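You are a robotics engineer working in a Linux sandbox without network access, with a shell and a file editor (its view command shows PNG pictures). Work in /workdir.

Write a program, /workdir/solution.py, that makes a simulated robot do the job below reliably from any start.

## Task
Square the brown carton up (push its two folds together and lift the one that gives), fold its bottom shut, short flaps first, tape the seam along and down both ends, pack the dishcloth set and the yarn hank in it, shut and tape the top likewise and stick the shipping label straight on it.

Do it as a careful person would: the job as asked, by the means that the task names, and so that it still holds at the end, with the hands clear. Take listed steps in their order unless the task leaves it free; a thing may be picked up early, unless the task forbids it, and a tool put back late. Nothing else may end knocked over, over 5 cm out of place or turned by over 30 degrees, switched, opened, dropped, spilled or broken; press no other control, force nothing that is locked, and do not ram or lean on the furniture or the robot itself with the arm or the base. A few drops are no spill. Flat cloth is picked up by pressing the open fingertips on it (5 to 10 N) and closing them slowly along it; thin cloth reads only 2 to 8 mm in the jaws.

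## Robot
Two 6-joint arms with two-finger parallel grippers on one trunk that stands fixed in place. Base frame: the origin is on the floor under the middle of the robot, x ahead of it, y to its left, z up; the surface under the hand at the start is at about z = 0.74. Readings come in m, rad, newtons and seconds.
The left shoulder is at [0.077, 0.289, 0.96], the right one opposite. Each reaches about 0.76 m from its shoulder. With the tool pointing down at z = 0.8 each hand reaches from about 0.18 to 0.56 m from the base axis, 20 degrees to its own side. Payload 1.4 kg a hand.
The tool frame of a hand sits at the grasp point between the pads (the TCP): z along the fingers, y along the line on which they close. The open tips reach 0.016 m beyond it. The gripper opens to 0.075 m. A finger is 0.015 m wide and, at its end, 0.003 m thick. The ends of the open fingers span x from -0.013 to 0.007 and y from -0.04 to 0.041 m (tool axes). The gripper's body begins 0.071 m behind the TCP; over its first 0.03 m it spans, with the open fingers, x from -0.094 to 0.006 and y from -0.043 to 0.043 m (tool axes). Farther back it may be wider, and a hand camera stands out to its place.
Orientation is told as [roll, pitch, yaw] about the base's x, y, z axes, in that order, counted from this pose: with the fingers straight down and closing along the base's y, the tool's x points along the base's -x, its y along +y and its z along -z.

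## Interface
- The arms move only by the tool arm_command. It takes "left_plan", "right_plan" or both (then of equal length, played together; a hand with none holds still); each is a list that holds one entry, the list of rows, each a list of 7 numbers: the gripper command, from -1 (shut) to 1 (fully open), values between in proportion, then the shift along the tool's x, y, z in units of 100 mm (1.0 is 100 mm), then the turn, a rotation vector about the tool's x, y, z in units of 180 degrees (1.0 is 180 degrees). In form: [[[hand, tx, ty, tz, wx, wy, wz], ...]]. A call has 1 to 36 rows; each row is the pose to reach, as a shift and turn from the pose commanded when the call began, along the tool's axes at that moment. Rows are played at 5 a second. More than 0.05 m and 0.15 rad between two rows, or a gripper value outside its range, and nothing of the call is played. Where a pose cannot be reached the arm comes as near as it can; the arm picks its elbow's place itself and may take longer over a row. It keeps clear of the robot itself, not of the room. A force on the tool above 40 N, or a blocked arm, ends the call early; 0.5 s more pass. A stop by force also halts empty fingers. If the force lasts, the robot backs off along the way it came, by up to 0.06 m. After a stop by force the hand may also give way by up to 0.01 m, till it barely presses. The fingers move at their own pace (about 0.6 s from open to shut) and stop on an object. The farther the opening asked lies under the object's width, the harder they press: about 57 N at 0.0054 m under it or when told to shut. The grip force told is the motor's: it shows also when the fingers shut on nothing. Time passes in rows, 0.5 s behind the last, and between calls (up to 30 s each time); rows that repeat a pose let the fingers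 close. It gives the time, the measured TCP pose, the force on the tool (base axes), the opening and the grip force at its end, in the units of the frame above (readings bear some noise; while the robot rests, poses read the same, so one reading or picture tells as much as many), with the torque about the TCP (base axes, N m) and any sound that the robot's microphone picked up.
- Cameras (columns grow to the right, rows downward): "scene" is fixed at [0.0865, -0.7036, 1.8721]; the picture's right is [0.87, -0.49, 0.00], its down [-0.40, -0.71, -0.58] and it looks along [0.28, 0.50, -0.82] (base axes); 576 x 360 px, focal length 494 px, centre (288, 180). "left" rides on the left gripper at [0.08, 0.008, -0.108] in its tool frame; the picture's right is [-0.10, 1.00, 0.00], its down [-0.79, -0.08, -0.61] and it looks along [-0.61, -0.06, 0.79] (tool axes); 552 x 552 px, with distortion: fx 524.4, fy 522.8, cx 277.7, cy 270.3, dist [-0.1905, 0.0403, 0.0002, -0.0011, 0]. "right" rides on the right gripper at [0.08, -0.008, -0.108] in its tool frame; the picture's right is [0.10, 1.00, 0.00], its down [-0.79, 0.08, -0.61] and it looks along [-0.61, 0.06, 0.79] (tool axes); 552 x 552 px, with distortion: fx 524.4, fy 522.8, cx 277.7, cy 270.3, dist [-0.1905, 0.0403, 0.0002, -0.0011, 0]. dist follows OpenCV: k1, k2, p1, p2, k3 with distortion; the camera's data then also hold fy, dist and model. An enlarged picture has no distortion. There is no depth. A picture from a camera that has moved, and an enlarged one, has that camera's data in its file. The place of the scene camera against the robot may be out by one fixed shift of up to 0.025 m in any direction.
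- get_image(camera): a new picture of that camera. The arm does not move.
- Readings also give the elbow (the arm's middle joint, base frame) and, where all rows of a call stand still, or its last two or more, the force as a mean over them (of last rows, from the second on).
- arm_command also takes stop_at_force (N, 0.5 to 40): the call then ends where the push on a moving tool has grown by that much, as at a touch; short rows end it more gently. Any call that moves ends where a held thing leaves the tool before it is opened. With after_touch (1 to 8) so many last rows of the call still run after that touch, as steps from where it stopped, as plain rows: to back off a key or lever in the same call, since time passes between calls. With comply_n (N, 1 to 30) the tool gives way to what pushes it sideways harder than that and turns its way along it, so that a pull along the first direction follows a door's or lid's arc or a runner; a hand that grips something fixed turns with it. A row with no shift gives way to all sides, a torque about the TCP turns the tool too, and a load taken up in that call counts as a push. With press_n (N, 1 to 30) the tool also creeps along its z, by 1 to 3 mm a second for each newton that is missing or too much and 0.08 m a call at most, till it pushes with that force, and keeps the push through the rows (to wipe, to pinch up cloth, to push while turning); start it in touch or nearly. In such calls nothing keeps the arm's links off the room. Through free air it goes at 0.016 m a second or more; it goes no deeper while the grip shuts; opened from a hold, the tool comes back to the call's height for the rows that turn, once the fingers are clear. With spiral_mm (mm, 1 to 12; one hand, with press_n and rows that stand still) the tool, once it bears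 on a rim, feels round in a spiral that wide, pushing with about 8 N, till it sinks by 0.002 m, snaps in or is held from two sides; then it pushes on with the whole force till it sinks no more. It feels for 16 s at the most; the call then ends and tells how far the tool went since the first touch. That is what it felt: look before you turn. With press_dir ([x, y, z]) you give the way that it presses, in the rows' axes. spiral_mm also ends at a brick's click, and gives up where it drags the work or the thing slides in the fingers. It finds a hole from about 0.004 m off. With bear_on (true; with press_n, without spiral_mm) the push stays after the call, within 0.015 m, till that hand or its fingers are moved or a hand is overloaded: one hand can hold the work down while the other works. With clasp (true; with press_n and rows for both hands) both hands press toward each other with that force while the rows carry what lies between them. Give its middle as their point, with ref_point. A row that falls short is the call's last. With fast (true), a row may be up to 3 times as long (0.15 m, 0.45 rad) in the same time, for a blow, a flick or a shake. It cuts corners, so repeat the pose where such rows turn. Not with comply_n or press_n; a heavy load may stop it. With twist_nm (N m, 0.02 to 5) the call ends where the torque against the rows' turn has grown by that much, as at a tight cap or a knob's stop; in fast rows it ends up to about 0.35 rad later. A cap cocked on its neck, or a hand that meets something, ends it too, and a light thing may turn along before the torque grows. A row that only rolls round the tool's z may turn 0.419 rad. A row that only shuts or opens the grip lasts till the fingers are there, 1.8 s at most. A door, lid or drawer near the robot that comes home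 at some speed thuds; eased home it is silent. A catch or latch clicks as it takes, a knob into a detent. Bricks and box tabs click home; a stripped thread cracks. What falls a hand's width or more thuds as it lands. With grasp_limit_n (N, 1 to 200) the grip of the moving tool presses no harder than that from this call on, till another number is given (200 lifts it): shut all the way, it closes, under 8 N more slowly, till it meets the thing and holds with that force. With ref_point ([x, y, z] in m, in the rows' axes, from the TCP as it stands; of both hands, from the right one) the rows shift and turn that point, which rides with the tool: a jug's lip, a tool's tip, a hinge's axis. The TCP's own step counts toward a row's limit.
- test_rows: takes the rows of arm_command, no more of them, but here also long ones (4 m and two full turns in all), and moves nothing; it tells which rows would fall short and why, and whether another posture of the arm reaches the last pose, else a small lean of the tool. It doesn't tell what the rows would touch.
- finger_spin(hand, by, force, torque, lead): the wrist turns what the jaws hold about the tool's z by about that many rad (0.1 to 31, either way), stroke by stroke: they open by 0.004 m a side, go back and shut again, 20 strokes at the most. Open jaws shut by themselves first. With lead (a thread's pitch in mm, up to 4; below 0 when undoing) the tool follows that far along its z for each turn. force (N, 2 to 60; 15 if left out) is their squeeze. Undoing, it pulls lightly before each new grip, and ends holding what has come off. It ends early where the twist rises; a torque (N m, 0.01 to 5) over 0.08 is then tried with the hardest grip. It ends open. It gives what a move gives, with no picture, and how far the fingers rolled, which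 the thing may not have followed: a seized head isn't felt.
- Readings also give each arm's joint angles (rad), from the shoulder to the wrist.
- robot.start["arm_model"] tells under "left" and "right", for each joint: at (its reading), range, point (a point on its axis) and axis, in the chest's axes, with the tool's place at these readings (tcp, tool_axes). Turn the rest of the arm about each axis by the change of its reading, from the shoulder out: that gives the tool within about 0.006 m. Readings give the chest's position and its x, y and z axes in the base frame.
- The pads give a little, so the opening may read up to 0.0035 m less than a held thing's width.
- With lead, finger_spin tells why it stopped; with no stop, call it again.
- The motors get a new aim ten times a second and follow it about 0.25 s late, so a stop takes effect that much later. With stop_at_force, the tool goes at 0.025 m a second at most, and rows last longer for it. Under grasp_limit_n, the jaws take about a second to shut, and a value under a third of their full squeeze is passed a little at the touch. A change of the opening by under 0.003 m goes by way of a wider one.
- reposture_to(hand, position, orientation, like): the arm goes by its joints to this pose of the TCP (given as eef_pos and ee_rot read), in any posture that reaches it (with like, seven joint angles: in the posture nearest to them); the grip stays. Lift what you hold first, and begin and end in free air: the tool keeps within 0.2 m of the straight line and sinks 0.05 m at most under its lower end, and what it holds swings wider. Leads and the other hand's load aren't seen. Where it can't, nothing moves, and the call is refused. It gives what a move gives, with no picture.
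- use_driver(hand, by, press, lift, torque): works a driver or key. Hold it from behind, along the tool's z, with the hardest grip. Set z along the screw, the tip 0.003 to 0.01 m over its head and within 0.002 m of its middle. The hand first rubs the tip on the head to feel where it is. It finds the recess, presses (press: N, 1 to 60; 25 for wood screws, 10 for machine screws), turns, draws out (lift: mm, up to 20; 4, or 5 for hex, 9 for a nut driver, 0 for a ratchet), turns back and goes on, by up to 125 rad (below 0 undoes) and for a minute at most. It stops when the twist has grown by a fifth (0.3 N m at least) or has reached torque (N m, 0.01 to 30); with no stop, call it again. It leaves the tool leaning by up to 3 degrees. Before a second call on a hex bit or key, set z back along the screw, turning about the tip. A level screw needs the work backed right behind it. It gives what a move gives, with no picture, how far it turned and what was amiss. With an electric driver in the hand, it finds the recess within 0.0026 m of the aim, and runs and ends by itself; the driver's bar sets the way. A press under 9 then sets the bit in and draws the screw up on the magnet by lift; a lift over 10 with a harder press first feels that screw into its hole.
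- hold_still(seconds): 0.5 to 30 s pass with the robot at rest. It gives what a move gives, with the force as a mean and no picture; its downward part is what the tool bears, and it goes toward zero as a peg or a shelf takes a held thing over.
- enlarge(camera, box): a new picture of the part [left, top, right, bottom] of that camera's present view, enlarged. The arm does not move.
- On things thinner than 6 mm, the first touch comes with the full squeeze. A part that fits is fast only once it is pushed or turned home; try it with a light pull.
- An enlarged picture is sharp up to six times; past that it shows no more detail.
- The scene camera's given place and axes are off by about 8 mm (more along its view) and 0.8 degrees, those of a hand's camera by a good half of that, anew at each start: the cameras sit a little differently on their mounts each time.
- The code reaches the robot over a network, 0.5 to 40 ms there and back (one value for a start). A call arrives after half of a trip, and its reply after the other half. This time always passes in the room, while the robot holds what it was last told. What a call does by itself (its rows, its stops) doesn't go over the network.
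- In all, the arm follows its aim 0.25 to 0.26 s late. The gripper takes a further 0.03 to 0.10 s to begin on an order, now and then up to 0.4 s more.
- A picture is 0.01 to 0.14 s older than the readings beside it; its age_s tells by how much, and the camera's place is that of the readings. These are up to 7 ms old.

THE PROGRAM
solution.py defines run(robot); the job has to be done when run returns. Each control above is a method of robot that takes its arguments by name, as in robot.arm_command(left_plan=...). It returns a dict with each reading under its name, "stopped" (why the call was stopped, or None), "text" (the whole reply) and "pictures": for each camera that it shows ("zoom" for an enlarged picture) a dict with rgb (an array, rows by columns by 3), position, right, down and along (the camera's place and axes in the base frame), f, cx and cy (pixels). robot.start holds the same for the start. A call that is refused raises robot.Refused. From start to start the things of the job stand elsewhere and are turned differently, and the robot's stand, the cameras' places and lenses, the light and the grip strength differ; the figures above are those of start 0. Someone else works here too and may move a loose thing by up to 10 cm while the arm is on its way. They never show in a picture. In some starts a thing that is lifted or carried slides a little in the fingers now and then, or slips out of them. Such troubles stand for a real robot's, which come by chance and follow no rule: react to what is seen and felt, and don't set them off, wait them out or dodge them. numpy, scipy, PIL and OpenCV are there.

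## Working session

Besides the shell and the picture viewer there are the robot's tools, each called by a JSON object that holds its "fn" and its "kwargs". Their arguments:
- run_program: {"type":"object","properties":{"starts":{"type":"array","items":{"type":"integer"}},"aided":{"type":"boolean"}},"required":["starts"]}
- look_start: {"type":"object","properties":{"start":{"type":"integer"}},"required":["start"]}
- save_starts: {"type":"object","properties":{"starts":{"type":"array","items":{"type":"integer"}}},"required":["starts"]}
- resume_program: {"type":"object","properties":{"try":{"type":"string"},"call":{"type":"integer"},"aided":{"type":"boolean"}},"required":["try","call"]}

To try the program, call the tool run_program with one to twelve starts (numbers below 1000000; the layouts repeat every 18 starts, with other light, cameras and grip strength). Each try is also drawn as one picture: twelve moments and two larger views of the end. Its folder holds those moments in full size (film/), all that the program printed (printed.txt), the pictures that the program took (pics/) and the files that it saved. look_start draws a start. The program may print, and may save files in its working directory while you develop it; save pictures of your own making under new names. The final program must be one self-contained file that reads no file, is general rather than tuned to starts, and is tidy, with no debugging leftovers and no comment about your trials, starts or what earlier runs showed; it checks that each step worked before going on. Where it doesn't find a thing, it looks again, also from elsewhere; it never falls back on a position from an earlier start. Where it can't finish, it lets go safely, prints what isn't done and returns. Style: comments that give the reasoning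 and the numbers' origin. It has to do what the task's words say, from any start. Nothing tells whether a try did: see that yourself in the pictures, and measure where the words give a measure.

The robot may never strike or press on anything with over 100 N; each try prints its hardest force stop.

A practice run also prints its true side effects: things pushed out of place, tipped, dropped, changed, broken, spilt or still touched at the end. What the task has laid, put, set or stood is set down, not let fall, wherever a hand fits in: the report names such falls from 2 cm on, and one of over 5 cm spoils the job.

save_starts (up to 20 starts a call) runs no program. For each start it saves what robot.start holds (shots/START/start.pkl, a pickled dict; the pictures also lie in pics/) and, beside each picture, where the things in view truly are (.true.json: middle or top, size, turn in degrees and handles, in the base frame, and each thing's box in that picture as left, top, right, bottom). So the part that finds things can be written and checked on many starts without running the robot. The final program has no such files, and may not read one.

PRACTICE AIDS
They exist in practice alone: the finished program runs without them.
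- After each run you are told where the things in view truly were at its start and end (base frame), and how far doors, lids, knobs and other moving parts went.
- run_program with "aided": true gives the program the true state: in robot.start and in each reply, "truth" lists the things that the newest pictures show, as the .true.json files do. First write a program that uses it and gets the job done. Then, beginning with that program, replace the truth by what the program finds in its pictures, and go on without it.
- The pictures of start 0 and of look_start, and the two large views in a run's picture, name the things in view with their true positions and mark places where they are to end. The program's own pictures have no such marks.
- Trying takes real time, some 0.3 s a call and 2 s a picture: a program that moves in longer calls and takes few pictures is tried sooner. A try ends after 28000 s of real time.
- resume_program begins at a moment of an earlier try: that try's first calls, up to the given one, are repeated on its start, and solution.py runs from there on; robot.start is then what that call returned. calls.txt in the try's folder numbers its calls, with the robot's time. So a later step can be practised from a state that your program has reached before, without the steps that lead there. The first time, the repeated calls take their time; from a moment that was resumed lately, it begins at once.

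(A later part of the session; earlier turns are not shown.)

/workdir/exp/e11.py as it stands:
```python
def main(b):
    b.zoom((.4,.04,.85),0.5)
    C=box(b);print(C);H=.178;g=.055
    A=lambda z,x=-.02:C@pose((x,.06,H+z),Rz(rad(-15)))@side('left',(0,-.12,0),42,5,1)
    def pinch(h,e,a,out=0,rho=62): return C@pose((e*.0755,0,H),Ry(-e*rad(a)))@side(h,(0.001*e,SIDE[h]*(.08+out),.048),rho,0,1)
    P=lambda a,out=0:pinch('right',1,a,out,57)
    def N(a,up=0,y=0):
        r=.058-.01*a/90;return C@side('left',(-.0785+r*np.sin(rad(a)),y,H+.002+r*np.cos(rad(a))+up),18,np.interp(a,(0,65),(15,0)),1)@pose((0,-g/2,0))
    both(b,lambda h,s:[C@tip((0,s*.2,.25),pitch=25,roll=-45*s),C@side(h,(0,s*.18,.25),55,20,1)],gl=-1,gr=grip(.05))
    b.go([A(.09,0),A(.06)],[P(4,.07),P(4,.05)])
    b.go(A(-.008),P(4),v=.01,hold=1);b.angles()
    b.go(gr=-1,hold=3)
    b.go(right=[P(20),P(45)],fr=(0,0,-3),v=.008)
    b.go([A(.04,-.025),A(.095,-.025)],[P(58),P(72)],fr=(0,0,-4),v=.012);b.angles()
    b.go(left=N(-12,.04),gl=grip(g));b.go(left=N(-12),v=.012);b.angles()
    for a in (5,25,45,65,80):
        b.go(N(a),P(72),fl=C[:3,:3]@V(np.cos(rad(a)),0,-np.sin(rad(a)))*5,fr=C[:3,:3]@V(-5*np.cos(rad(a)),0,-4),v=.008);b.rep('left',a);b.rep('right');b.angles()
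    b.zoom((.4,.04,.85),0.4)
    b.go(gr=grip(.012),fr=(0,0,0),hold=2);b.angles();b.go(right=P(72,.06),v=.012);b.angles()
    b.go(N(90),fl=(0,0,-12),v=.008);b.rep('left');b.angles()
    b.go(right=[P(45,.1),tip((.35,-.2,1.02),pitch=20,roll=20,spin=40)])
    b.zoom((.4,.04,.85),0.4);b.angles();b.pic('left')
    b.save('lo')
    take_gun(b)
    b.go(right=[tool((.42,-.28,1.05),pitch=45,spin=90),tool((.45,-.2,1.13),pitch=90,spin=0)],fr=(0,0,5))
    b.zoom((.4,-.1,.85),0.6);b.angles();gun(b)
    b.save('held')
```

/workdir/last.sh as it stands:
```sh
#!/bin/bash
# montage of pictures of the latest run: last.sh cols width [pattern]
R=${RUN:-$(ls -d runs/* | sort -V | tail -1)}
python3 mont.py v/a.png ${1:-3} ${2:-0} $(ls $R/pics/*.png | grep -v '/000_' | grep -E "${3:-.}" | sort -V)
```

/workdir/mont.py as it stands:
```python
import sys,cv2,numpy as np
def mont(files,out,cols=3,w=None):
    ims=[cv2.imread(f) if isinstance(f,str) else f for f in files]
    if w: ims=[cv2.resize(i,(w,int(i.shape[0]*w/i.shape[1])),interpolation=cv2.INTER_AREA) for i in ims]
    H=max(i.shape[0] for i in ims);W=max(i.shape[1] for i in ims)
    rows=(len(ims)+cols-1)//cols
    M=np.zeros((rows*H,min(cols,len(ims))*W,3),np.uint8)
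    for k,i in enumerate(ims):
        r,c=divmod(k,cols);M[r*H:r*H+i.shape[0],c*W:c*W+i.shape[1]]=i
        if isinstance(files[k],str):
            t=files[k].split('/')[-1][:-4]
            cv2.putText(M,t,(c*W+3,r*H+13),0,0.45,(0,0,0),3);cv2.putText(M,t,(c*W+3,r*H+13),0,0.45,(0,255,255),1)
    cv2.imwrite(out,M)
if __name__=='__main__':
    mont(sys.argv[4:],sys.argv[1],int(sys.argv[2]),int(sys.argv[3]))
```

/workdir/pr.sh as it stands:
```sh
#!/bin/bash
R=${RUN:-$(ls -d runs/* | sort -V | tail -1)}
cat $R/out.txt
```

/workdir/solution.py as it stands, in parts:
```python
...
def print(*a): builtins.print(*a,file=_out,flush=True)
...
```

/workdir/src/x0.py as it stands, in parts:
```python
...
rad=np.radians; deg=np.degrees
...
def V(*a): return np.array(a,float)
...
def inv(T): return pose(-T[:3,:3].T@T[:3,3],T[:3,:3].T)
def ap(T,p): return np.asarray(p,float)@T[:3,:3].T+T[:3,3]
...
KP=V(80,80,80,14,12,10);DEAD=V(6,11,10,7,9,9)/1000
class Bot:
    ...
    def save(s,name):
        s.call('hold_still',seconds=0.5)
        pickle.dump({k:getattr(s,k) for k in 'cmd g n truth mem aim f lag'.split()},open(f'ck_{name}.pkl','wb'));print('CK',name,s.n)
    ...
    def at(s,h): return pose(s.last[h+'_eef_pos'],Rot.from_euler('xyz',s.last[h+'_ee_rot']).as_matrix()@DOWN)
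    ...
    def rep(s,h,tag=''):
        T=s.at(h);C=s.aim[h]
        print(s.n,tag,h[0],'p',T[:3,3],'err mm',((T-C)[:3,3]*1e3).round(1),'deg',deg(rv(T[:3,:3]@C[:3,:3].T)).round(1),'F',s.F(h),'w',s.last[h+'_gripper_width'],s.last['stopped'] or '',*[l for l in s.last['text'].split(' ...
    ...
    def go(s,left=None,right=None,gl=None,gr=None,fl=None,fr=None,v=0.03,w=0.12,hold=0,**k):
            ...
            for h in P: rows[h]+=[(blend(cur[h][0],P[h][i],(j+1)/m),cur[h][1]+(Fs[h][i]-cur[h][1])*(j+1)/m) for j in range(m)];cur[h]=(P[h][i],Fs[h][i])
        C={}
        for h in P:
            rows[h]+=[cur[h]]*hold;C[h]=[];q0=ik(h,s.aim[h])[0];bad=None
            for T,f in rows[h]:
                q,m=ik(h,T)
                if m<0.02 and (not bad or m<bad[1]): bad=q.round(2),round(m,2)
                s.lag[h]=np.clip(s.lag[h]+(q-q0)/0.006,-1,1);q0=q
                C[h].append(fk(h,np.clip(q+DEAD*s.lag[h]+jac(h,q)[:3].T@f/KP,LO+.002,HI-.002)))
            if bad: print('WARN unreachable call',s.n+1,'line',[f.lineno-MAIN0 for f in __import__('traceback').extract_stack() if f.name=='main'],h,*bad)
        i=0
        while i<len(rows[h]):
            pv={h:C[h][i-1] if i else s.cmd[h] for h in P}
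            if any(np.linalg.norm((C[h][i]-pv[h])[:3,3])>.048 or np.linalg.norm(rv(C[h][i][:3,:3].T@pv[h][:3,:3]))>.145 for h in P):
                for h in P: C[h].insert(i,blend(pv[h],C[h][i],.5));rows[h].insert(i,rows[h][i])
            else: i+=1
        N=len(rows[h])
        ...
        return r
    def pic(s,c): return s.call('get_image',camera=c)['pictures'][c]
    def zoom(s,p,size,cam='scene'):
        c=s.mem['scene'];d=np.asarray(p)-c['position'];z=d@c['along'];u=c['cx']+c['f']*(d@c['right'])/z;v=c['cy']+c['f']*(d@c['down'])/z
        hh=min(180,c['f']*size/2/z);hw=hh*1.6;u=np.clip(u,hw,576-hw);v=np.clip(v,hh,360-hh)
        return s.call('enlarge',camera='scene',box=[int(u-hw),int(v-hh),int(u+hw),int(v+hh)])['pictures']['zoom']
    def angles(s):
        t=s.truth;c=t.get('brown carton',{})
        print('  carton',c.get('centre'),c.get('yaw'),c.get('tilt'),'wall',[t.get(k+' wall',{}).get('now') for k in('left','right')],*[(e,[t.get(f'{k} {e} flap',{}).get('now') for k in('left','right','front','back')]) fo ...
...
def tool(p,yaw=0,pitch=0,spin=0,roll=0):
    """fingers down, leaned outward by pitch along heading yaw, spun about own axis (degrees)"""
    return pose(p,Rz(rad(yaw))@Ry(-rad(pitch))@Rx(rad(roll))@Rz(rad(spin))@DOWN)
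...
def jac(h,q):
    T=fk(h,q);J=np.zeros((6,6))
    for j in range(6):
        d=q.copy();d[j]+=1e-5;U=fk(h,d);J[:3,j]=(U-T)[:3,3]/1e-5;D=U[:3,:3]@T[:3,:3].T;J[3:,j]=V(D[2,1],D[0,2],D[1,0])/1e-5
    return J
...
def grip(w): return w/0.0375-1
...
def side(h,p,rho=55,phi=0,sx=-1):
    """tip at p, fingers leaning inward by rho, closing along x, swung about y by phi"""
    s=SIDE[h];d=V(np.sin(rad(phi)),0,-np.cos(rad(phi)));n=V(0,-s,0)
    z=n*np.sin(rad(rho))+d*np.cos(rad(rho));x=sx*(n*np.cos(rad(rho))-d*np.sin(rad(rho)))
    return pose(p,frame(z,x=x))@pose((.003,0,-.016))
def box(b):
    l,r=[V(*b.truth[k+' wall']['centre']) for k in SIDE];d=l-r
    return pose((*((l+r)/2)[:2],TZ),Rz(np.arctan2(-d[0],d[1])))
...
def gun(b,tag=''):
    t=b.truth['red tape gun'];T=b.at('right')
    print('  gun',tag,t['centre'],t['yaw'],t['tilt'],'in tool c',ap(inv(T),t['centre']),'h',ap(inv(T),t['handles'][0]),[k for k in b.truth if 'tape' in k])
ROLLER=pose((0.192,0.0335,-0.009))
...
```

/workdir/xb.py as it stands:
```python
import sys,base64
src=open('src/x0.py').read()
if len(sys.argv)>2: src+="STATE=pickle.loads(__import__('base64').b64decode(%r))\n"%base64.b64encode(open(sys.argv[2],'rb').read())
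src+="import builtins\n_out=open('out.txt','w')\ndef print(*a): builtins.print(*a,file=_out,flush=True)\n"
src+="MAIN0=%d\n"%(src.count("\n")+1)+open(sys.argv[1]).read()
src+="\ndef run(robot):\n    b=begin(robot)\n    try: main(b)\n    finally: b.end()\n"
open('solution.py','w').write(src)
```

{"fn": "resume_program", "kwargs": {"try": "022_start4", "call": 69, "aided": true}}

```text
start 4: the program ran to its end; ended at 164 s after 29 calls; force stops 0; side effects: parcel front bottom is still touched; tape gun is still touched; picture: runs/030_start4/film.png
truly, at the start (base frame, m): brown carton middle [0.463, 0.165, 0.742], turned -90.0 degrees; dishcloth set middle [0.412, 0.483, 0.765], turned -130.0 degrees; brown carton inside top [0.418, 0.165, 0.818], turned -90.0 degrees; yarn hank middle [0.565, 0.487, 0.766], turned -111.0 degrees; shipping label middle [0.588, -0.26, 0.815], turned -90.0 degrees; brown carton back bottom flap middle [0.374, 0.015, 0.751], turned to 0.0 degrees (shut 90.0, open 0.0); brown carton left bottom flap middle [0.378, 0.2, 0.748], turned to 0.0 degrees (shut 90.0, open 0.0); brown carton front bottom flap middle [0.374, 0.165, 0.742], turned to 0.0 degrees (shut 90.0, open 0.0); brown carton left wall middle [0.463, 0.2, 0.748], turned to 2.0 degrees (shut 90.0, open 0.0); brown carton back wall middle [0.463, 0.015, 0.751], turned to 178.0 degrees (shut 90.0, open 0.0); brown carton left top flap middle [0.548, 0.2, 0.748], turned to 0.0 degrees (shut 90.0, open 0.0); brown carton front top flap middle [0.552, 0.165, 0.742], turned to 0.0 degrees (shut 90.0, open 0.0); brown carton back top flap middle [0.552, 0.015, 0.751], turned to 0.0 degrees (shut 90.0, open 0.0); red tape gun middle [0.397, -0.284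, 0.769], turned -80.0 degrees
truly, at the end (base frame, m): brown carton middle [0.347, 0.054, 0.87], turned -96.0 degrees; dishcloth set middle [0.412, 0.483, 0.765], turned -130.0 degrees; brown carton inside top [0.424, 0.048, 0.915], turned -96.0 degrees; yarn hank middle [0.576, 0.522, 0.766], turned -112.0 degrees; shipping label middle [0.588, -0.26, 0.815], turned -90.0 degrees; brown carton front bottom flap middle [0.351, 0.057, 0.959], turned to 6.0 degrees (shut 90.0, open 0.0); brown carton left bottom flap middle [0.429, 0.119, 0.917], turned to 86.3 degrees (shut 90.0, open 0.0); red tape gun middle [0.44, -0.216, 1.082], turned 25.0 degrees; brown carton back bottom flap middle [0.475, 0.039, 0.95], turned to 40.5 degrees (shut 90.0, open 0.0); brown carton right bottom flap middle [0.418, -0.028, 0.922], turned to 88.4 degrees (shut 90.0, open 0.0); brown carton left wall middle [0.434, 0.155, 0.866], turned to 87.6 degrees (shut 90.0, open 0.0); brown carton back wall middle [0.5, 0.033, 0.871], turned to 92.4 degrees (shut 90.0, open 0.0); brown carton front top flap middle [0.342, 0.05, 0.782], turned to -7.7 degrees (shut 90.0, open 0.0); brown carton left top flap middle [0.434, 0.15, 0.781], turned to 1.1 degrees (shut 90.0, open 0.0); brown carton back top flap middle [0.497, 0.029, 0.782], turned to 3.0 degrees (shut 90.0, open 0.0); label feeder middle [0.614, -0.26, 0.777], turned -90.0 degrees
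truly, parts that move: brown carton back bottom flap turns from 90 (shut) to 0 (open) degrees: 0 at the start, 0 to 72.1 on the way, 40.5 at the end; brown carton left bottom flap turns from 90 (shut) to 0 (open) degrees: 0 at the start, 0 to 100.7 on the way, 86.3 at the end; brown carton front bottom flap turns from 90 (shut) to 0 (open) degrees: 0 at the start, -2.4 to 12.3 on the way, 6 at the end; brown carton left wall turns from 90 (shut) to 0 (open) degrees: 2 at the start, 2 to 89.7 on the way, 87.6 at the end; brown carton back wall turns from 90 (shut) to 0 (open) degrees: 178 at the start, 90.3 to 178 on the way, 92.4 at the end; brown carton left top flap turns from 90 (shut) to 0 (open) degrees: 0 at the start, 0 to 1.2 on the way, 1.1 at the end; brown carton front top flap turns from 90 (shut) to 0 (open) degrees: 0 at the start, -7.7 to 1.7 on the way, -7.7 at the end; brown carton back top flap turns from 90 (shut) to 0 (open) degrees: 0 at the start, 0 to 3.6 on the way, 3 at the end
```

```bash
cd /workdir && ./pr.sh | cut -c1-170 | grep -v WARN | tail -n +5 && ./last.sh 3 500 '1[1-9][0-9]_'
```

```text
  carton [0.325, 0.047, 0.866] -94.0 90 wall [87.7, 87.7] ('bottom', [100.0, 87.8, -2.4, 0.0]) ('top', [1.2, -0.0, 0.7, 1.2])
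  carton [0.322, 0.049, 0.867] -96.0 90 wall [88.6, 88.6] ('bottom', [87.9, 88.9, -1.3, 70.2]) ('top', [1.2, -0.0, 1.7, 0.8])
  carton [0.322, 0.049, 0.867] -96.0 90 wall [88.5, 88.5] ('bottom', [87.9, 88.9, -1.3, 70.3]) ('top', [1.2, -0.0, 1.7, 0.8])
79 5 l p [0.3541 0.0514 0.9971] err mm [ 0.9  2.5 -2.4] deg [0.3 0.4 0.6] F [-4.4 -0.2 -1.9] w 0.0548 
79  r p [ 0.4137 -0.0503  0.9311] err mm [-1.4  0.3 -6.2] deg [-0.4  0.2 -0.5] F [ 3.9 -0.6  4.3] w 0.0026 
  carton [0.321, 0.05, 0.867] -96.0 90 wall [88.1, 88.1] ('bottom', [87.9, 89.1, 8.6, 71.5]) ('top', [1.2, -0.0, 1.4, 0.7])
80 25 l p [0.3633 0.0512 0.9916] err mm [-9.9  4.   1.2] deg [ 0.   2.4 -0. ] F [-8.3  1.6  3.5] w 0.0551 
80  r p [ 0.4152 -0.0515  0.9307] err mm [ 0.1 -0.9 -6.6] deg [-0.6  0.  -1.2] F [4.1 0.9 4.2] w 0.0026 
  carton [0.324, 0.05, 0.867] -96.0 90 wall [88.1, 88.1] ('bottom', [87.9, 89.1, 12.3, 71.7]) ('top', [1.2, -0.0, 0.4, 1.0])
81 45 l p [0.3655 0.0491 0.9736] err mm [-23.3   3.3  -2.2] deg [ 0.5  5.5 -1. ] F [-6.7  0.5  4. ] w 0.0551 
81  r p [ 0.4174 -0.0527  0.9306] err mm [ 2.3 -2.1 -6.7] deg [-0.7 -0.1 -2. ] F [2.2 0.6 4.3] w 0.0026 
  carton [0.328, 0.049, 0.866] -97.0 90 wall [88.3, 88.3] ('bottom', [88.0, 89.1, 10.8, 71.9]) ('top', [1.2, -0.0, -1.1, 2.0])
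82 65 l p [0.3666 0.0497 0.9532] err mm [-32.1   4.7  -4.4] deg [ 1.1  7.5 -1.4] F [-8.1  0.9  2.8] w 0.0551 
82  r p [ 0.4202 -0.054   0.9304] err mm [ 5.1 -3.4 -6.9] deg [-0.9 -0.2 -2.9] F [2.8 1.1 3. ] w 0.0026 
  carton [0.332, 0.05, 0.866] -98.0 90 wall [88.3, 88.3] ('bottom', [88.0, 89.1, 8.3, 72.1]) ('top', [1.2, -0.0, -2.1, 3.1])
83 80 l p [0.3675 0.0503 0.9469] err mm [-33.6   5.5   2.2] deg [ 1.   7.4 -1.8] F [-3.3 -0.4 12.4] w 0.0551 
83  r p [ 0.4218 -0.0549  0.9304] err mm [ 6.7 -4.3 -6.9] deg [-0.9 -0.1 -3.3] F [1.8 2.1 1.9] w 0.0026 
  carton [0.334, 0.05, 0.866] -98.0 90 wall [88.2, 88.2] ('bottom', [88.0, 89.1, 7.8, 72.1]) ('top', [1.2, -0.0, -2.3, 3.6])
  carton [0.334, 0.05, 0.866] -98.0 90 wall [88.2, 88.2] ('bottom', [87.4, 88.9, 7.8, 65.7]) ('top', [1.2, -0.0, -2.3, 3.6])
  carton [0.341, 0.049, 0.867] -97.0 90 wall [87.6, 87.6] ('bottom', [86.6, 88.4, 7.5, 40.6]) ('top', [1.2, -0.0, -5.3, 3.0])
87  l p [0.3771 0.0616 0.9381] err mm [-23.6  16.8   2. ] deg [ 5.   4.8 -0.1] F [-1.4 -2.1 24.8] w 0.0548 
  carton [0.346, 0.052, 0.869] -96.0 90 wall [87.6, 87.6] ('bottom', [86.6, 88.4, 6.1, 40.6]) ('top', [1.2, -0.0, -7.6, 3.1])
  carton [0.347, 0.054, 0.87] -96.0 90 wall [87.6, 87.6] ('bottom', [86.5, 88.4, 5.9, 40.6]) ('top', [1.2, -0.0, -7.7, 3.0])
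CK lo 91
94  r p [ 0.3696 -0.2373  0.7598] err mm [-1.9  0.  -0.2] deg [-0.3  0.1  0.4] F [1.  1.1 3.3] w 0.0218 
  gun  [0.397, -0.284, 0.769] -80.0 0 in tool c [ 0.0509 -0.0185 -0.009 ] h [-0.0428 -0.0011 -0.0094] ['red tape gun']
  carton [0.347, 0.054, 0.87] -96.0 90 wall [87.6, 87.6] ('bottom', [86.3, 88.4, 6.0, 40.5]) ('top', [1.2, -0.0, -7.7, 3.0])
  gun  [0.44, -0.216, 1.082] 25.0 93 in tool c [ 0.0494 -0.017  -0.0095] h [-0.0444 -0.0008 -0.0136] ['red tape gun']
CK held 98
```

View /workdir/v/a.png

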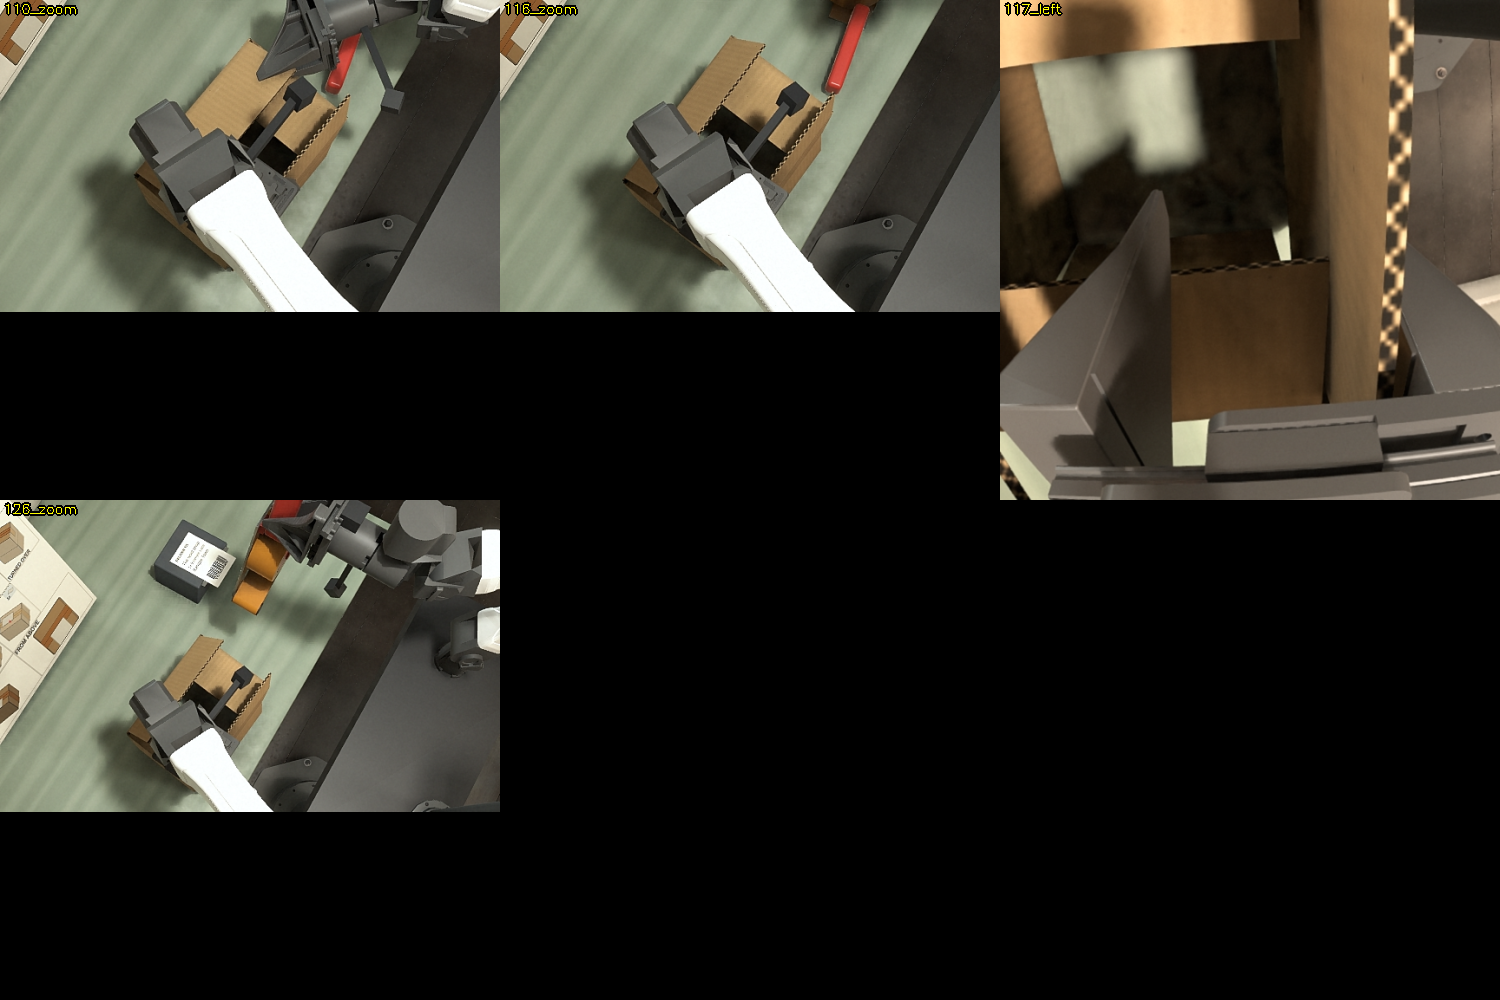

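```bash
cd /workdir && python3 - <<'EOF'
s=open('exp/e11.py').read()
a=s.index("    for a in (5,25");e=s.index("    b.zoom((.4,.04,.85),0.4)\n    b.go(gr=grip(.012)")
s=s[:a]+"""    b.save('n')
    a=0;F=5
    for i in range(12):
        n=C[:3,:3]@V(np.cos(rad(a)),0,-np.sin(rad(a)))*F
        b.go(N(a+12),P(72),fl=n,fr=(-n[0],-n[1],-3),v=.008)
        p=ap(inv(C)@b.at('left'),(-.003,g/2,.016));m=deg(np.arctan2(p[0]+.0785,p[2]-H-.002))
        b.rep('left',(round(a),F,round(m),np.hypot(p[0]+.0785,p[2]-H-.002).round(3)));b.angles()
        F+=2 if m-a<6 else -1.5 if m-a>16 else 0;a=m
        if a>68 or F>16: break
"""+s[e:]
open('exp/e11.py','w').write(s)
EOF
python3 xb.py exp/e11.py runs/022_start4/ck_sh.pkl && python3 dry.py >/dev/null
```

```text
(no output)
```

{"fn": "resume_program", "kwargs": {"try": "022_start4", "call": 69, "aided": true}}

```text
start 4: the program ran to its end; ended at 166 s after 32 calls; force stops 0; side effects: parcel back bottom is still touched; parcel front bottom is still touched; tape gun is still touched; picture: runs/031_start4/film.png
truly, at the start (base frame, m): brown carton middle [0.463, 0.165, 0.742], turned -90.0 degrees; dishcloth set middle [0.412, 0.483, 0.765], turned -130.0 degrees; brown carton inside top [0.418, 0.165, 0.818], turned -90.0 degrees; yarn hank middle [0.565, 0.487, 0.766], turned -111.0 degrees; shipping label middle [0.588, -0.26, 0.815], turned -90.0 degrees; brown carton back bottom flap middle [0.374, 0.015, 0.751], turned to 0.0 degrees (shut 90.0, open 0.0); brown carton left bottom flap middle [0.378, 0.2, 0.748], turned to 0.0 degrees (shut 90.0, open 0.0); brown carton front bottom flap middle [0.374, 0.165, 0.742], turned to 0.0 degrees (shut 90.0, open 0.0); brown carton left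 wall middle [0.463, 0.2, 0.748], turned to 2.0 degrees (shut 90.0, open 0.0); brown carton back wall middle [0.463, 0.015, 0.751], turned to 178.0 degrees (shut 90.0, open 0.0); brown carton left top flap middle [0.548, 0.2, 0.748], turned to 0.0 degrees (shut 90.0, open 0.0); brown carton front top flap middle [0.552, 0.165, 0.742], turned to 0.0 degrees (shut 90.0, open 0.0); brown carton back top flap middle [0.552, 0.015, 0.751], turned to 0.0 degrees (shut 90.0, open 0.0); red tape gun middle [0.397, -0.284, 0.769], turned -80.0 degrees
truly, at the end (base frame, m): brown carton middle [0.327, 0.051, 0.866], turned -97.0 degrees; dishcloth set middle [0.412, 0.483, 0.765], turned -130.0 degrees; brown carton inside top [0.404, 0.042, 0.911], turned -97.0 degrees; yarn hank middle [0.576, 0.522, 0.766], turned -112.0 degrees; shipping label middle [0.588, -0.26, 0.815], turned -90.0 degrees; brown carton back bottom flap middle [0.441, 0.031, 0.917], turned to 90.3 degrees (shut 90.0, open 0.0); brown carton front bottom flap middle [0.365, 0.047, 0.917], turned to 90.3 degrees (shut 90.0, open 0.0); brown carton left bottom flap middle [0.41, 0.112, 0.913], turned to 90.0 degrees (shut 90.0, open 0.0); red tape gun middle [0.44, -0.216, 1.082], turned 21.0 degrees; brown carton right bottom flap middle [0.396, -0.034, 0.913], turned to 90.0 degrees (shut 90.0, open 0.0); brown carton back wall middle [0.479, 0.027, 0.866], turned to 92.5 degrees (shut 90.0, open 0.0); brown carton left wall middle [0.417, 0.15, 0.866], turned to 87.5 degrees (shut 90.0, open 0.0); brown carton front top flap middle [0.328, 0.051, 0.778], turned to 0.3 degrees (shut 90.0, open 0.0); brown carton left top flap middle [0.417, 0.149, 0.781], turned to 1.1 degrees (shut 90.0, open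 0.0); label feeder middle [0.614, -0.26, 0.777], turned -90.0 degrees
truly, parts that move: brown carton back bottom flap turns from 90 (shut) to 0 (open) degrees: 0 at the start, 0 to 90.3 on the way, 90.3 at the end; brown carton left bottom flap turns from 90 (shut) to 0 (open) degrees: 0 at the start, 0 to 99.3 on the way, 90 at the end; brown carton front bottom flap turns from 90 (shut) to 0 (open) degrees: 0 at the start, -2.3 to 90.3 on the way, 90.3 at the end; brown carton left wall turns from 90 (shut) to 0 (open) degrees: 2 at the start, 2 to 89.7 on the way, 87.5 at the end; brown carton back wall turns from 90 (shut) to 0 (open) degrees: 178 at the start, 90.3 to 178 on the way, 92.5 at the end; brown carton left top flap turns from 90 (shut) to 0 (open) degrees: 0 at the start, 0 to 1.2 on the way, 1.1 at the end; brown carton front top flap turns from 90 (shut) to 0 (open) degrees: 0 at the start, -0.4 to 1.8 on the way, 0.3 at the end; brown carton back top flap turns from 90 (shut) to 0 (open) degrees: 0 at the start, 0 to 2.6 on the way, 2 at the end
```

```bash
cd /workdir && ./pr.sh | cut -c1-170 | grep -v WARN | tail -n +8 && ./last.sh 4 400 '1[1-9][0-9]_'
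```

```text
CK n 79
80 (0, 5, 9, np.float64(0.055)) l p [0.3577 0.0509 0.9956] err mm [-2.9  2.6 -1.4] deg [0.2 1.2 0.6] F [-6.1  1.3 -0.8] w 0.0548 
  carton [0.323, 0.051, 0.867] -96.0 90 wall [87.4, 87.4] ('bottom', [87.7, 89.2, 9.6, 71.2]) ('top', [1.2, -0.0, 1.8, 1.0])
81 (9, 5, 12, np.float64(0.055)) l p [0.3615 0.0508 0.9934] err mm [-7.6  3.3  0.5] deg [0.1 2.  0.2] F [-5.9  1.8  0.5] w 0.0551 
  carton [0.324, 0.051, 0.867] -96.0 90 wall [87.4, 87.4] ('bottom', [87.7, 89.2, 11.2, 71.2]) ('top', [1.2, -0.0, 1.5, 1.1])
82 (12, 7, 17, np.float64(0.055)) l p [0.3668 0.0511 0.9923] err mm [-5.2  3.8  1.1] deg [0.2 1.6 0.5] F [-9.2  1.1  1.2] w 0.0551 
  carton [0.326, 0.051, 0.867] -96.0 90 wall [87.5, 87.5] ('bottom', [87.7, 89.2, 14.1, 71.6]) ('top', [1.2, -0.0, 0.6, 1.6])
83 (17, 9, 26, np.float64(0.056)) l p [0.3751 0.0505 0.9894] err mm [-1.7  3.6  1.6] deg [0.1 1.3 1. ] F [-5.4  0.6  4.3] w 0.0551 
  carton [0.326, 0.051, 0.866] -97.0 90 wall [87.6, 87.6] ('bottom', [87.9, 89.2, 22.3, 71.9]) ('top', [1.2, -0.0, 0.7, 1.4])
84 (26, 9, 38, np.float64(0.056)) l p [0.3857 0.0497 0.9829] err mm [1.9 3.4 1.3] deg [-0.4  0.8  1.3] F [-7.4  1.7  2.8] w 0.0551 
  carton [0.326, 0.051, 0.866] -97.0 90 wall [87.6, 87.6] ('bottom', [88.3, 89.2, 35.0, 72.0]) ('top', [1.2, -0.0, 0.7, 1.4])
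85 (38, 9, 54, np.float64(0.056)) l p [0.397  0.0484 0.9711] err mm [ 5.2  2.8 -0.5] deg [0.3 0.  1.7] F [-4.6  1.5  4.5] w 0.0548 
  carton [0.326, 0.051, 0.866] -97.0 90 wall [87.6, 87.6] ('bottom', [88.7, 89.2, 52.0, 72.0]) ('top', [1.2, -0.0, 0.8, 1.3])
86 (54, 9, 72, np.float64(0.056)) l p [0.4061 0.0475 0.9537] err mm [ 7.2  2.5 -3.4] deg [ 0.5 -0.2  1.7] F [-2.7 -0.9  6.4] w 0.0548 
  carton [0.326, 0.051, 0.866] -97.0 90 wall [87.6, 87.6] ('bottom', [89.2, 89.2, 71.3, 72.0]) ('top', [1.2, -0.0, 0.9, 1.2])
  carton [0.328, 0.051, 0.866] -97.0 90 wall [87.6, 87.6] ('bottom', [89.2, 89.2, 71.2, 70.9]) ('top', [1.2, -0.0, -0.3, 2.4])
  carton [0.328, 0.051, 0.866] -97.0 90 wall [87.6, 87.6] ('bottom', [89.2, 89.2, 71.2, 70.7]) ('top', [1.2, -0.0, -0.4, 2.6])
90  l p [0.4041 0.0465 0.9351] err mm [ 3.4  1.7 -1. ] deg [-0.3 -0.1  0.6] F [-0.3  0.7 11.7] w 0.0541 
  carton [0.327, 0.051, 0.866] -97.0 90 wall [87.5, 87.5] ('bottom', [90.0, 90.0, 90.3, 90.3]) ('top', [1.2, -0.0, 0.3, 2.0])
  carton [0.327, 0.051, 0.866] -97.0 90 wall [87.5, 87.5] ('bottom', [90.0, 90.0, 90.2, 90.3]) ('top', [1.2, -0.0, 0.3, 2.0])
CK lo 94
97  r p [ 0.3689 -0.2372  0.7593] err mm [-2.6  0.1 -0.7] deg [-0.3 -0.1  0.4] F [1.6 0.1 3.8] w 0.0218 
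  gun  [0.396, -0.284, 0.769] -80.0 0 in tool c [ 0.051  -0.0182 -0.0094] h [-0.0427 -0.0009 -0.0099] ['red tape gun']
  carton [0.327, 0.051, 0.866] -97.0 90 wall [87.5, 87.5] ('bottom', [90.0, 90.0, 90.3, 90.3]) ('top', [1.1, -0.0, 0.3, 2.0])
  gun  [0.44, -0.216, 1.083] 20.0 93 in tool c [ 0.0479 -0.0168 -0.0097] h [-0.0448  0.0002 -0.0151] ['red tape gun']
CK held 101
```

View /workdir/v/a.png

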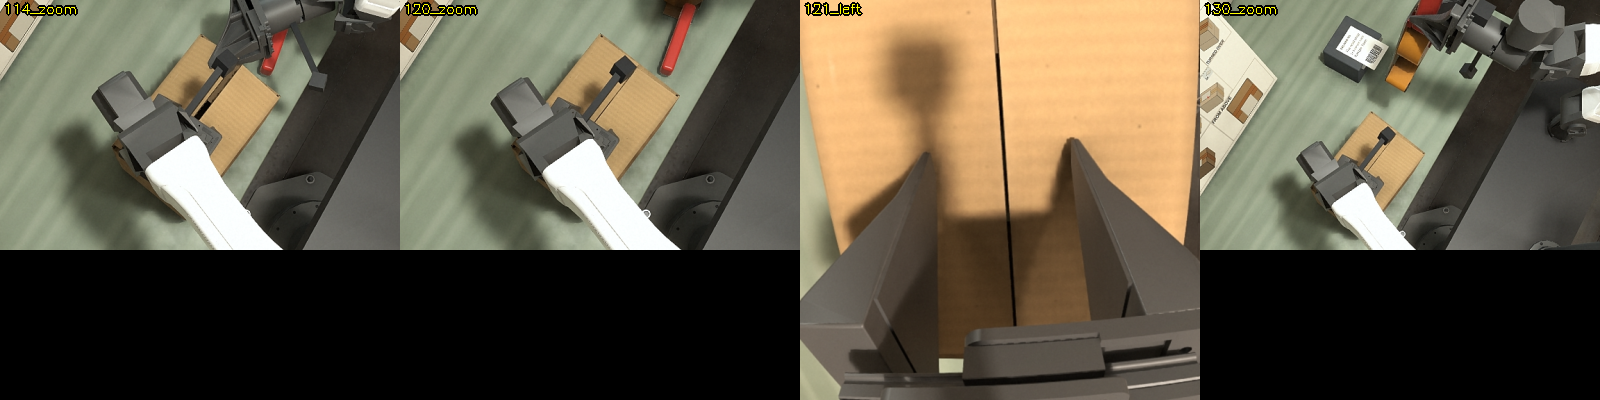

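```bash
cd /workdir
python3 - <<'EOF'
s=open('src/x0.py').read()
s=s.replace("jac(h,q)[:3].T@f/KP","jac(h,q).T@s.wrench(h,T,f)/KP")
s=s.replace("    def pic(s,c)","""    def wrench(s,h,T,f):
        pt,W,cg=s.mem.get('tool'+h,(V(0,0,0),0,V(0,0,0)));w=V(0,0,W);R=T[:3,:3]
        return np.r_[f+w,np.cross(R@pt,f)+np.cross(R@cg,w)]
    def pic(s,c)""")
open('src/x0.py','w').write(s)
EOF
cat > exp/e12.py <<'EOF'
def main(b):
    b.zoom((.4,.04,.85),0.5)
    C=box(b);print(C);H=.178;Rc=C[:3,:3]
    b.mem['toolright']=(ROLLER[:3,3],4.5,V(.07,-.015,-.005))
    L=lambda y,rho,up=0:C@side('left',(0,y,H+up),rho,0,1)
    b.go(L(0,18,.003),fl=(0,0,-6));b.go(L(.085,38,.003),fl=(0,0,-6),v=.012);b.go(L(.085,38),fl=(0,0,-15));b.angles();b.rep('left')
    G=lambda y,z,a:C@tool((0,y,H+z),pitch=90,spin=a)@inv(ROLLER)
    def st(tag):
        b.rep('right',tag);print('   roller',ap(inv(C)@b.at('right'),ROLLER[:3,3])-V(0,0,H));gun(b);b.angles()
    b.go(right=[G(-.16,.03,0),G(-.145,-.045,0)],v=.015);st('near')
    b.save('t0')
    b.go(right=G(-.126,-.045,0),fr=Rc@(0,5,0),v=.006,hold=3);st('wall');print(b.last['text'])
    b.zoom(ap(C,(0,-.11,H)),.2)
    b.go(right=G(-.126,-.005,0),fr=Rc@(0,5,0),v=.006);st('up')
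    A=np.radians([20,45,70,90])
    b.go(right=[G(-.113-.013*np.cos(a),.013*np.sin(a),0) for a in A],fr=[Rc@V(0,np.cos(a),-np.sin(a))*5 for a in A],v=.004);st('corner')
    b.zoom(ap(C,(0,-.11,H)),.2);b.pic('left')
    b.go(right=G(-.06,.013,0),fr=(0,2,-8),v=.006);st('top')
    b.go(right=G(0,.013,0),fr=(0,2,-8),v=.006);st('top');print(b.last['text'])
    b.zoom(ap(C,(0,-.06,H)),.2);b.pic('left');b.pic('right')
    b.save('t1')
EOF
python3 xb.py exp/e12.py runs/031_start4/ck_held.pkl && python3 dry.py
```

```text
dry ok
```

{"fn": "resume_program", "kwargs": {"try": "031_start4", "call": 101, "aided": true}}

```text
start 4: the program ran to its end; ended at 186 s after 18 calls; force stops 0; side effects: parcel back bottom is still touched; parcel front bottom is still touched; tape gun is still touched; picture: runs/032_start4/film.png
truly, at the start (base frame, m): brown carton middle [0.463, 0.165, 0.742], turned -90.0 degrees; dishcloth set middle [0.412, 0.483, 0.765], turned -130.0 degrees; brown carton inside top [0.418, 0.165, 0.818], turned -90.0 degrees; yarn hank middle [0.565, 0.487, 0.766], turned -111.0 degrees; shipping label middle [0.588, -0.26, 0.815], turned -90.0 degrees; brown carton back bottom flap middle [0.374, 0.015, 0.751], turned to 0.0 degrees (shut 90.0, open 0.0); brown carton left bottom flap middle [0.378, 0.2, 0.748], turned to 0.0 degrees (shut 90.0, open 0.0); brown carton front bottom flap middle [0.374, 0.165, 0.742], turned to 0.0 degrees (shut 90.0, open 0.0); brown carton left wall middle [0.463, 0.2, 0.748], turned to 2.0 degrees (shut 90.0, open 0.0); brown carton back wall middle [0.463, 0.015, 0.751], turned to 178.0 degrees (shut 90.0, open 0.0); brown carton left top flap middle [0.548, 0.2, 0.748], turned to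 0.0 degrees (shut 90.0, open 0.0); brown carton front top flap middle [0.552, 0.165, 0.742], turned to 0.0 degrees (shut 90.0, open 0.0); brown carton back top flap middle [0.552, 0.015, 0.751], turned to 0.0 degrees (shut 90.0, open 0.0); red tape gun middle [0.397, -0.284, 0.769], turned -80.0 degrees
truly, at the end (base frame, m): brown carton middle [0.334, 0.119, 0.866], turned -97.0 degrees; dishcloth set middle [0.412, 0.483, 0.765], turned -130.0 degrees; brown carton inside top [0.41, 0.11, 0.911], turned -97.0 degrees; yarn hank middle [0.576, 0.522, 0.766], turned -112.0 degrees; shipping label middle [0.588, -0.26, 0.815], turned -90.0 degrees; brown carton front bottom flap middle [0.372, 0.114, 0.917], turned to 90.3 degrees (shut 90.0, open 0.0); brown carton back bottom flap middle [0.448, 0.099, 0.917], turned to 90.3 degrees (shut 90.0, open 0.0); brown carton left bottom flap middle [0.417, 0.18, 0.913], turned to 90.0 degrees (shut 90.0, open 0.0); red tape gun middle [0.385, -0.035, 1.028], turned -103.0 degrees; brown carton right bottom flap middle [0.403, 0.033, 0.913], turned to 90.0 degrees (shut 90.0, open 0.0); brown carton back wall middle [0.486, 0.094, 0.866], turned to 92.6 degrees (shut 90.0, open 0.0); brown carton right wall middle [0.397, -0.005, 0.866], turned to 87.4 degrees (shut 90.0, open 0.0); label feeder middle [0.614, -0.26, 0.777], turned -90.0 degrees
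truly, parts that move: brown carton back bottom flap turns from 90 (shut) to 0 (open) degrees: 0 at the start, 0 to 90.3 on the way, 90.3 at the end; brown carton left bottom flap turns from 90 (shut) to 0 (open) degrees: 0 at the start, 0 to 99.3 on the way, 90 at the end; brown carton front bottom flap turns from 90 (shut) to 0 (open) degrees: 0 at the start, -2.3 to 90.3 on the way, 90.3 at the end; brown carton left wall turns from 90 (shut) to 0 (open) degrees: 2 at the start, 2 to 89.7 on the way, 87.4 at the end; brown carton back wall turns from 90 (shut) to 0 (open) degrees: 178 at the start, 90.3 to 178 on the way, 92.6 at the end; brown carton left top flap turns from 90 (shut) to 0 (open) degrees: 0 at the start, 0 to 1.1 on the way, 1.1 at the end; brown carton front top flap turns from 90 (shut) to 0 (open) degrees: 0 at the start, 0 to 1.2 on the way, 1.2 at the end; brown carton back top flap turns from 90 (shut) to 0 (open) degrees: 0 at the start, 0 to 2.6 on the way, 0.4 at the end
```

```bash
cd /workdir && ./pr.sh | cut -c1-190 | grep -v -E 'WARN|^left_|^chest|^right_' | tail -n +5 && ./last.sh 3 550 '1[3-9][0-9]_'
```

```text
  carton [0.334, 0.119, 0.866] -97.0 90 wall [87.4, 87.4] ('bottom', [90.0, 90.0, 90.3, 90.3]) ('top', [1.1, -0.0, 1.2, 0.4])
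105  l p [0.4121 0.1243 0.9321] err mm [-2.6 -6.5 -0.4] deg [-2.1  0.4 -0.6] F [-1.1 -2.5 13.5] w 0.0541 
106 near r p [ 0.3881 -0.1398  1.063 ] err mm [-2.8 -0.5 -2. ] deg [ 0.1  0.6 -0.1] F [-0.1  0.5 -2.5] w 0.0218 
   roller [-0.0045 -0.1458 -0.0469]
  gun  [0.375, -0.156, 1.015] 4.0 93 in tool c [ 0.0481 -0.0177 -0.0106] h [-0.0449 -0.002  -0.0154] ['red tape gun']
  carton [0.334, 0.119, 0.866] -97.0 90 wall [87.4, 87.4] ('bottom', [90.0, 90.0, 90.3, 90.3]) ('top', [1.1, -0.0, 1.2, 0.4])
CK t0 107
108 wall r p [ 0.391  -0.0971  1.0796] err mm [-2.2 23.3 14.6] deg [ 9.2 -3.   4.1] F [-1.7 -1.6 -4.5] w 0.0218 
   roller [-0.0024 -0.0724 -0.0225]
  gun  [0.382, -0.106, 1.029] 57.0 95 in tool c [ 0.048  -0.0175 -0.0105] h [-0.0449 -0.0015 -0.0159] ['red tape gun']
  carton [0.334, 0.119, 0.866] -97.0 90 wall [87.4, 87.4] ('bottom', [90.0, 90.0, 90.3, 90.3]) ('top', [1.1, -0.0, 1.2, 0.4])
t: 176.2
right joints allow a turn about the tool's z of: [1.92, -2.094]
110 up r p [ 0.3905 -0.0988  1.1215] err mm [-2.7 21.6 16.5] deg [ 9.7 -3.2  4.1] F [-0.2  0.3 -5.6] w 0.0218 
   roller [-0.0021 -0.0726  0.0199]
  gun  [0.381, -0.107, 1.07] 57.0 96 in tool c [ 0.0488 -0.0173 -0.0112] h [-0.044  -0.0006 -0.0163] ['red tape gun']
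  carton [0.334, 0.119, 0.866] -97.0 90 wall [87.4, 87.4] ('bottom', [90.0, 90.0, 90.3, 90.3]) ('top', [1.1, -0.0, 1.2, 0.4])
111 corner r p [ 0.3917 -0.1089  1.0927] err mm [ -3.   -1.4 -30.3] deg [-4.8  4.2  0.4] F [ 0.1  0.3 -4.4] w 0.0218 
   roller [-0.0153 -0.1326 -0.0186]
  gun  [0.376, -0.129, 1.047] -100.0 90 in tool c [ 0.0483 -0.0174 -0.0103] h [-0.0445 -0.0007 -0.016 ] ['red tape gun']
  carton [0.334, 0.119, 0.866] -97.0 90 wall [87.4, 87.4] ('bottom', [90.0, 90.0, 90.3, 90.3]) ('top', [1.1, -0.0, 1.2, 0.4])
114 top r p [ 0.3973 -0.0478  1.0827] err mm [ -3.8   7.1 -40.3] deg [-5.5  4.4  2.2] F [-0.9 -2.4 -4.7] w 0.0218 
   roller [-0.0182 -0.0743 -0.0287]
  gun  [0.382, -0.069, 1.037] -99.0 90 in tool c [ 0.0486 -0.0175 -0.0103] h [-0.0445 -0.0009 -0.0157] ['red tape gun']
  carton [0.334, 0.119, 0.866] -97.0 90 wall [87.4, 87.4] ('bottom', [90.0, 90.0, 90.3, 90.3]) ('top', [1.1, -0.0, 1.2, 0.4])
115 top r p [ 0.4036 -0.0084  1.0719] err mm [ -4.8 -13.1 -51.1] deg [-11.7   6.1  -1.6] F [-1.2 -6.9 -4.9] w 0.0218 
   roller [-0.0184 -0.055  -0.0395]
  gun  [0.385, -0.035, 1.028] -103.0 89 in tool c [ 0.0501 -0.0188 -0.0108] h [-0.0436 -0.002  -0.0163] ['red tape gun']
  carton [0.334, 0.119, 0.866] -97.0 90 wall [87.4, 87.4] ('bottom', [90.0, 90.0, 90.3, 90.3]) ('top', [1.1, -0.0, 1.2, 0.4])
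t: 185.3
right joints allow a turn about the tool's z of: [1.92, -2.094]
CK t1 119
```

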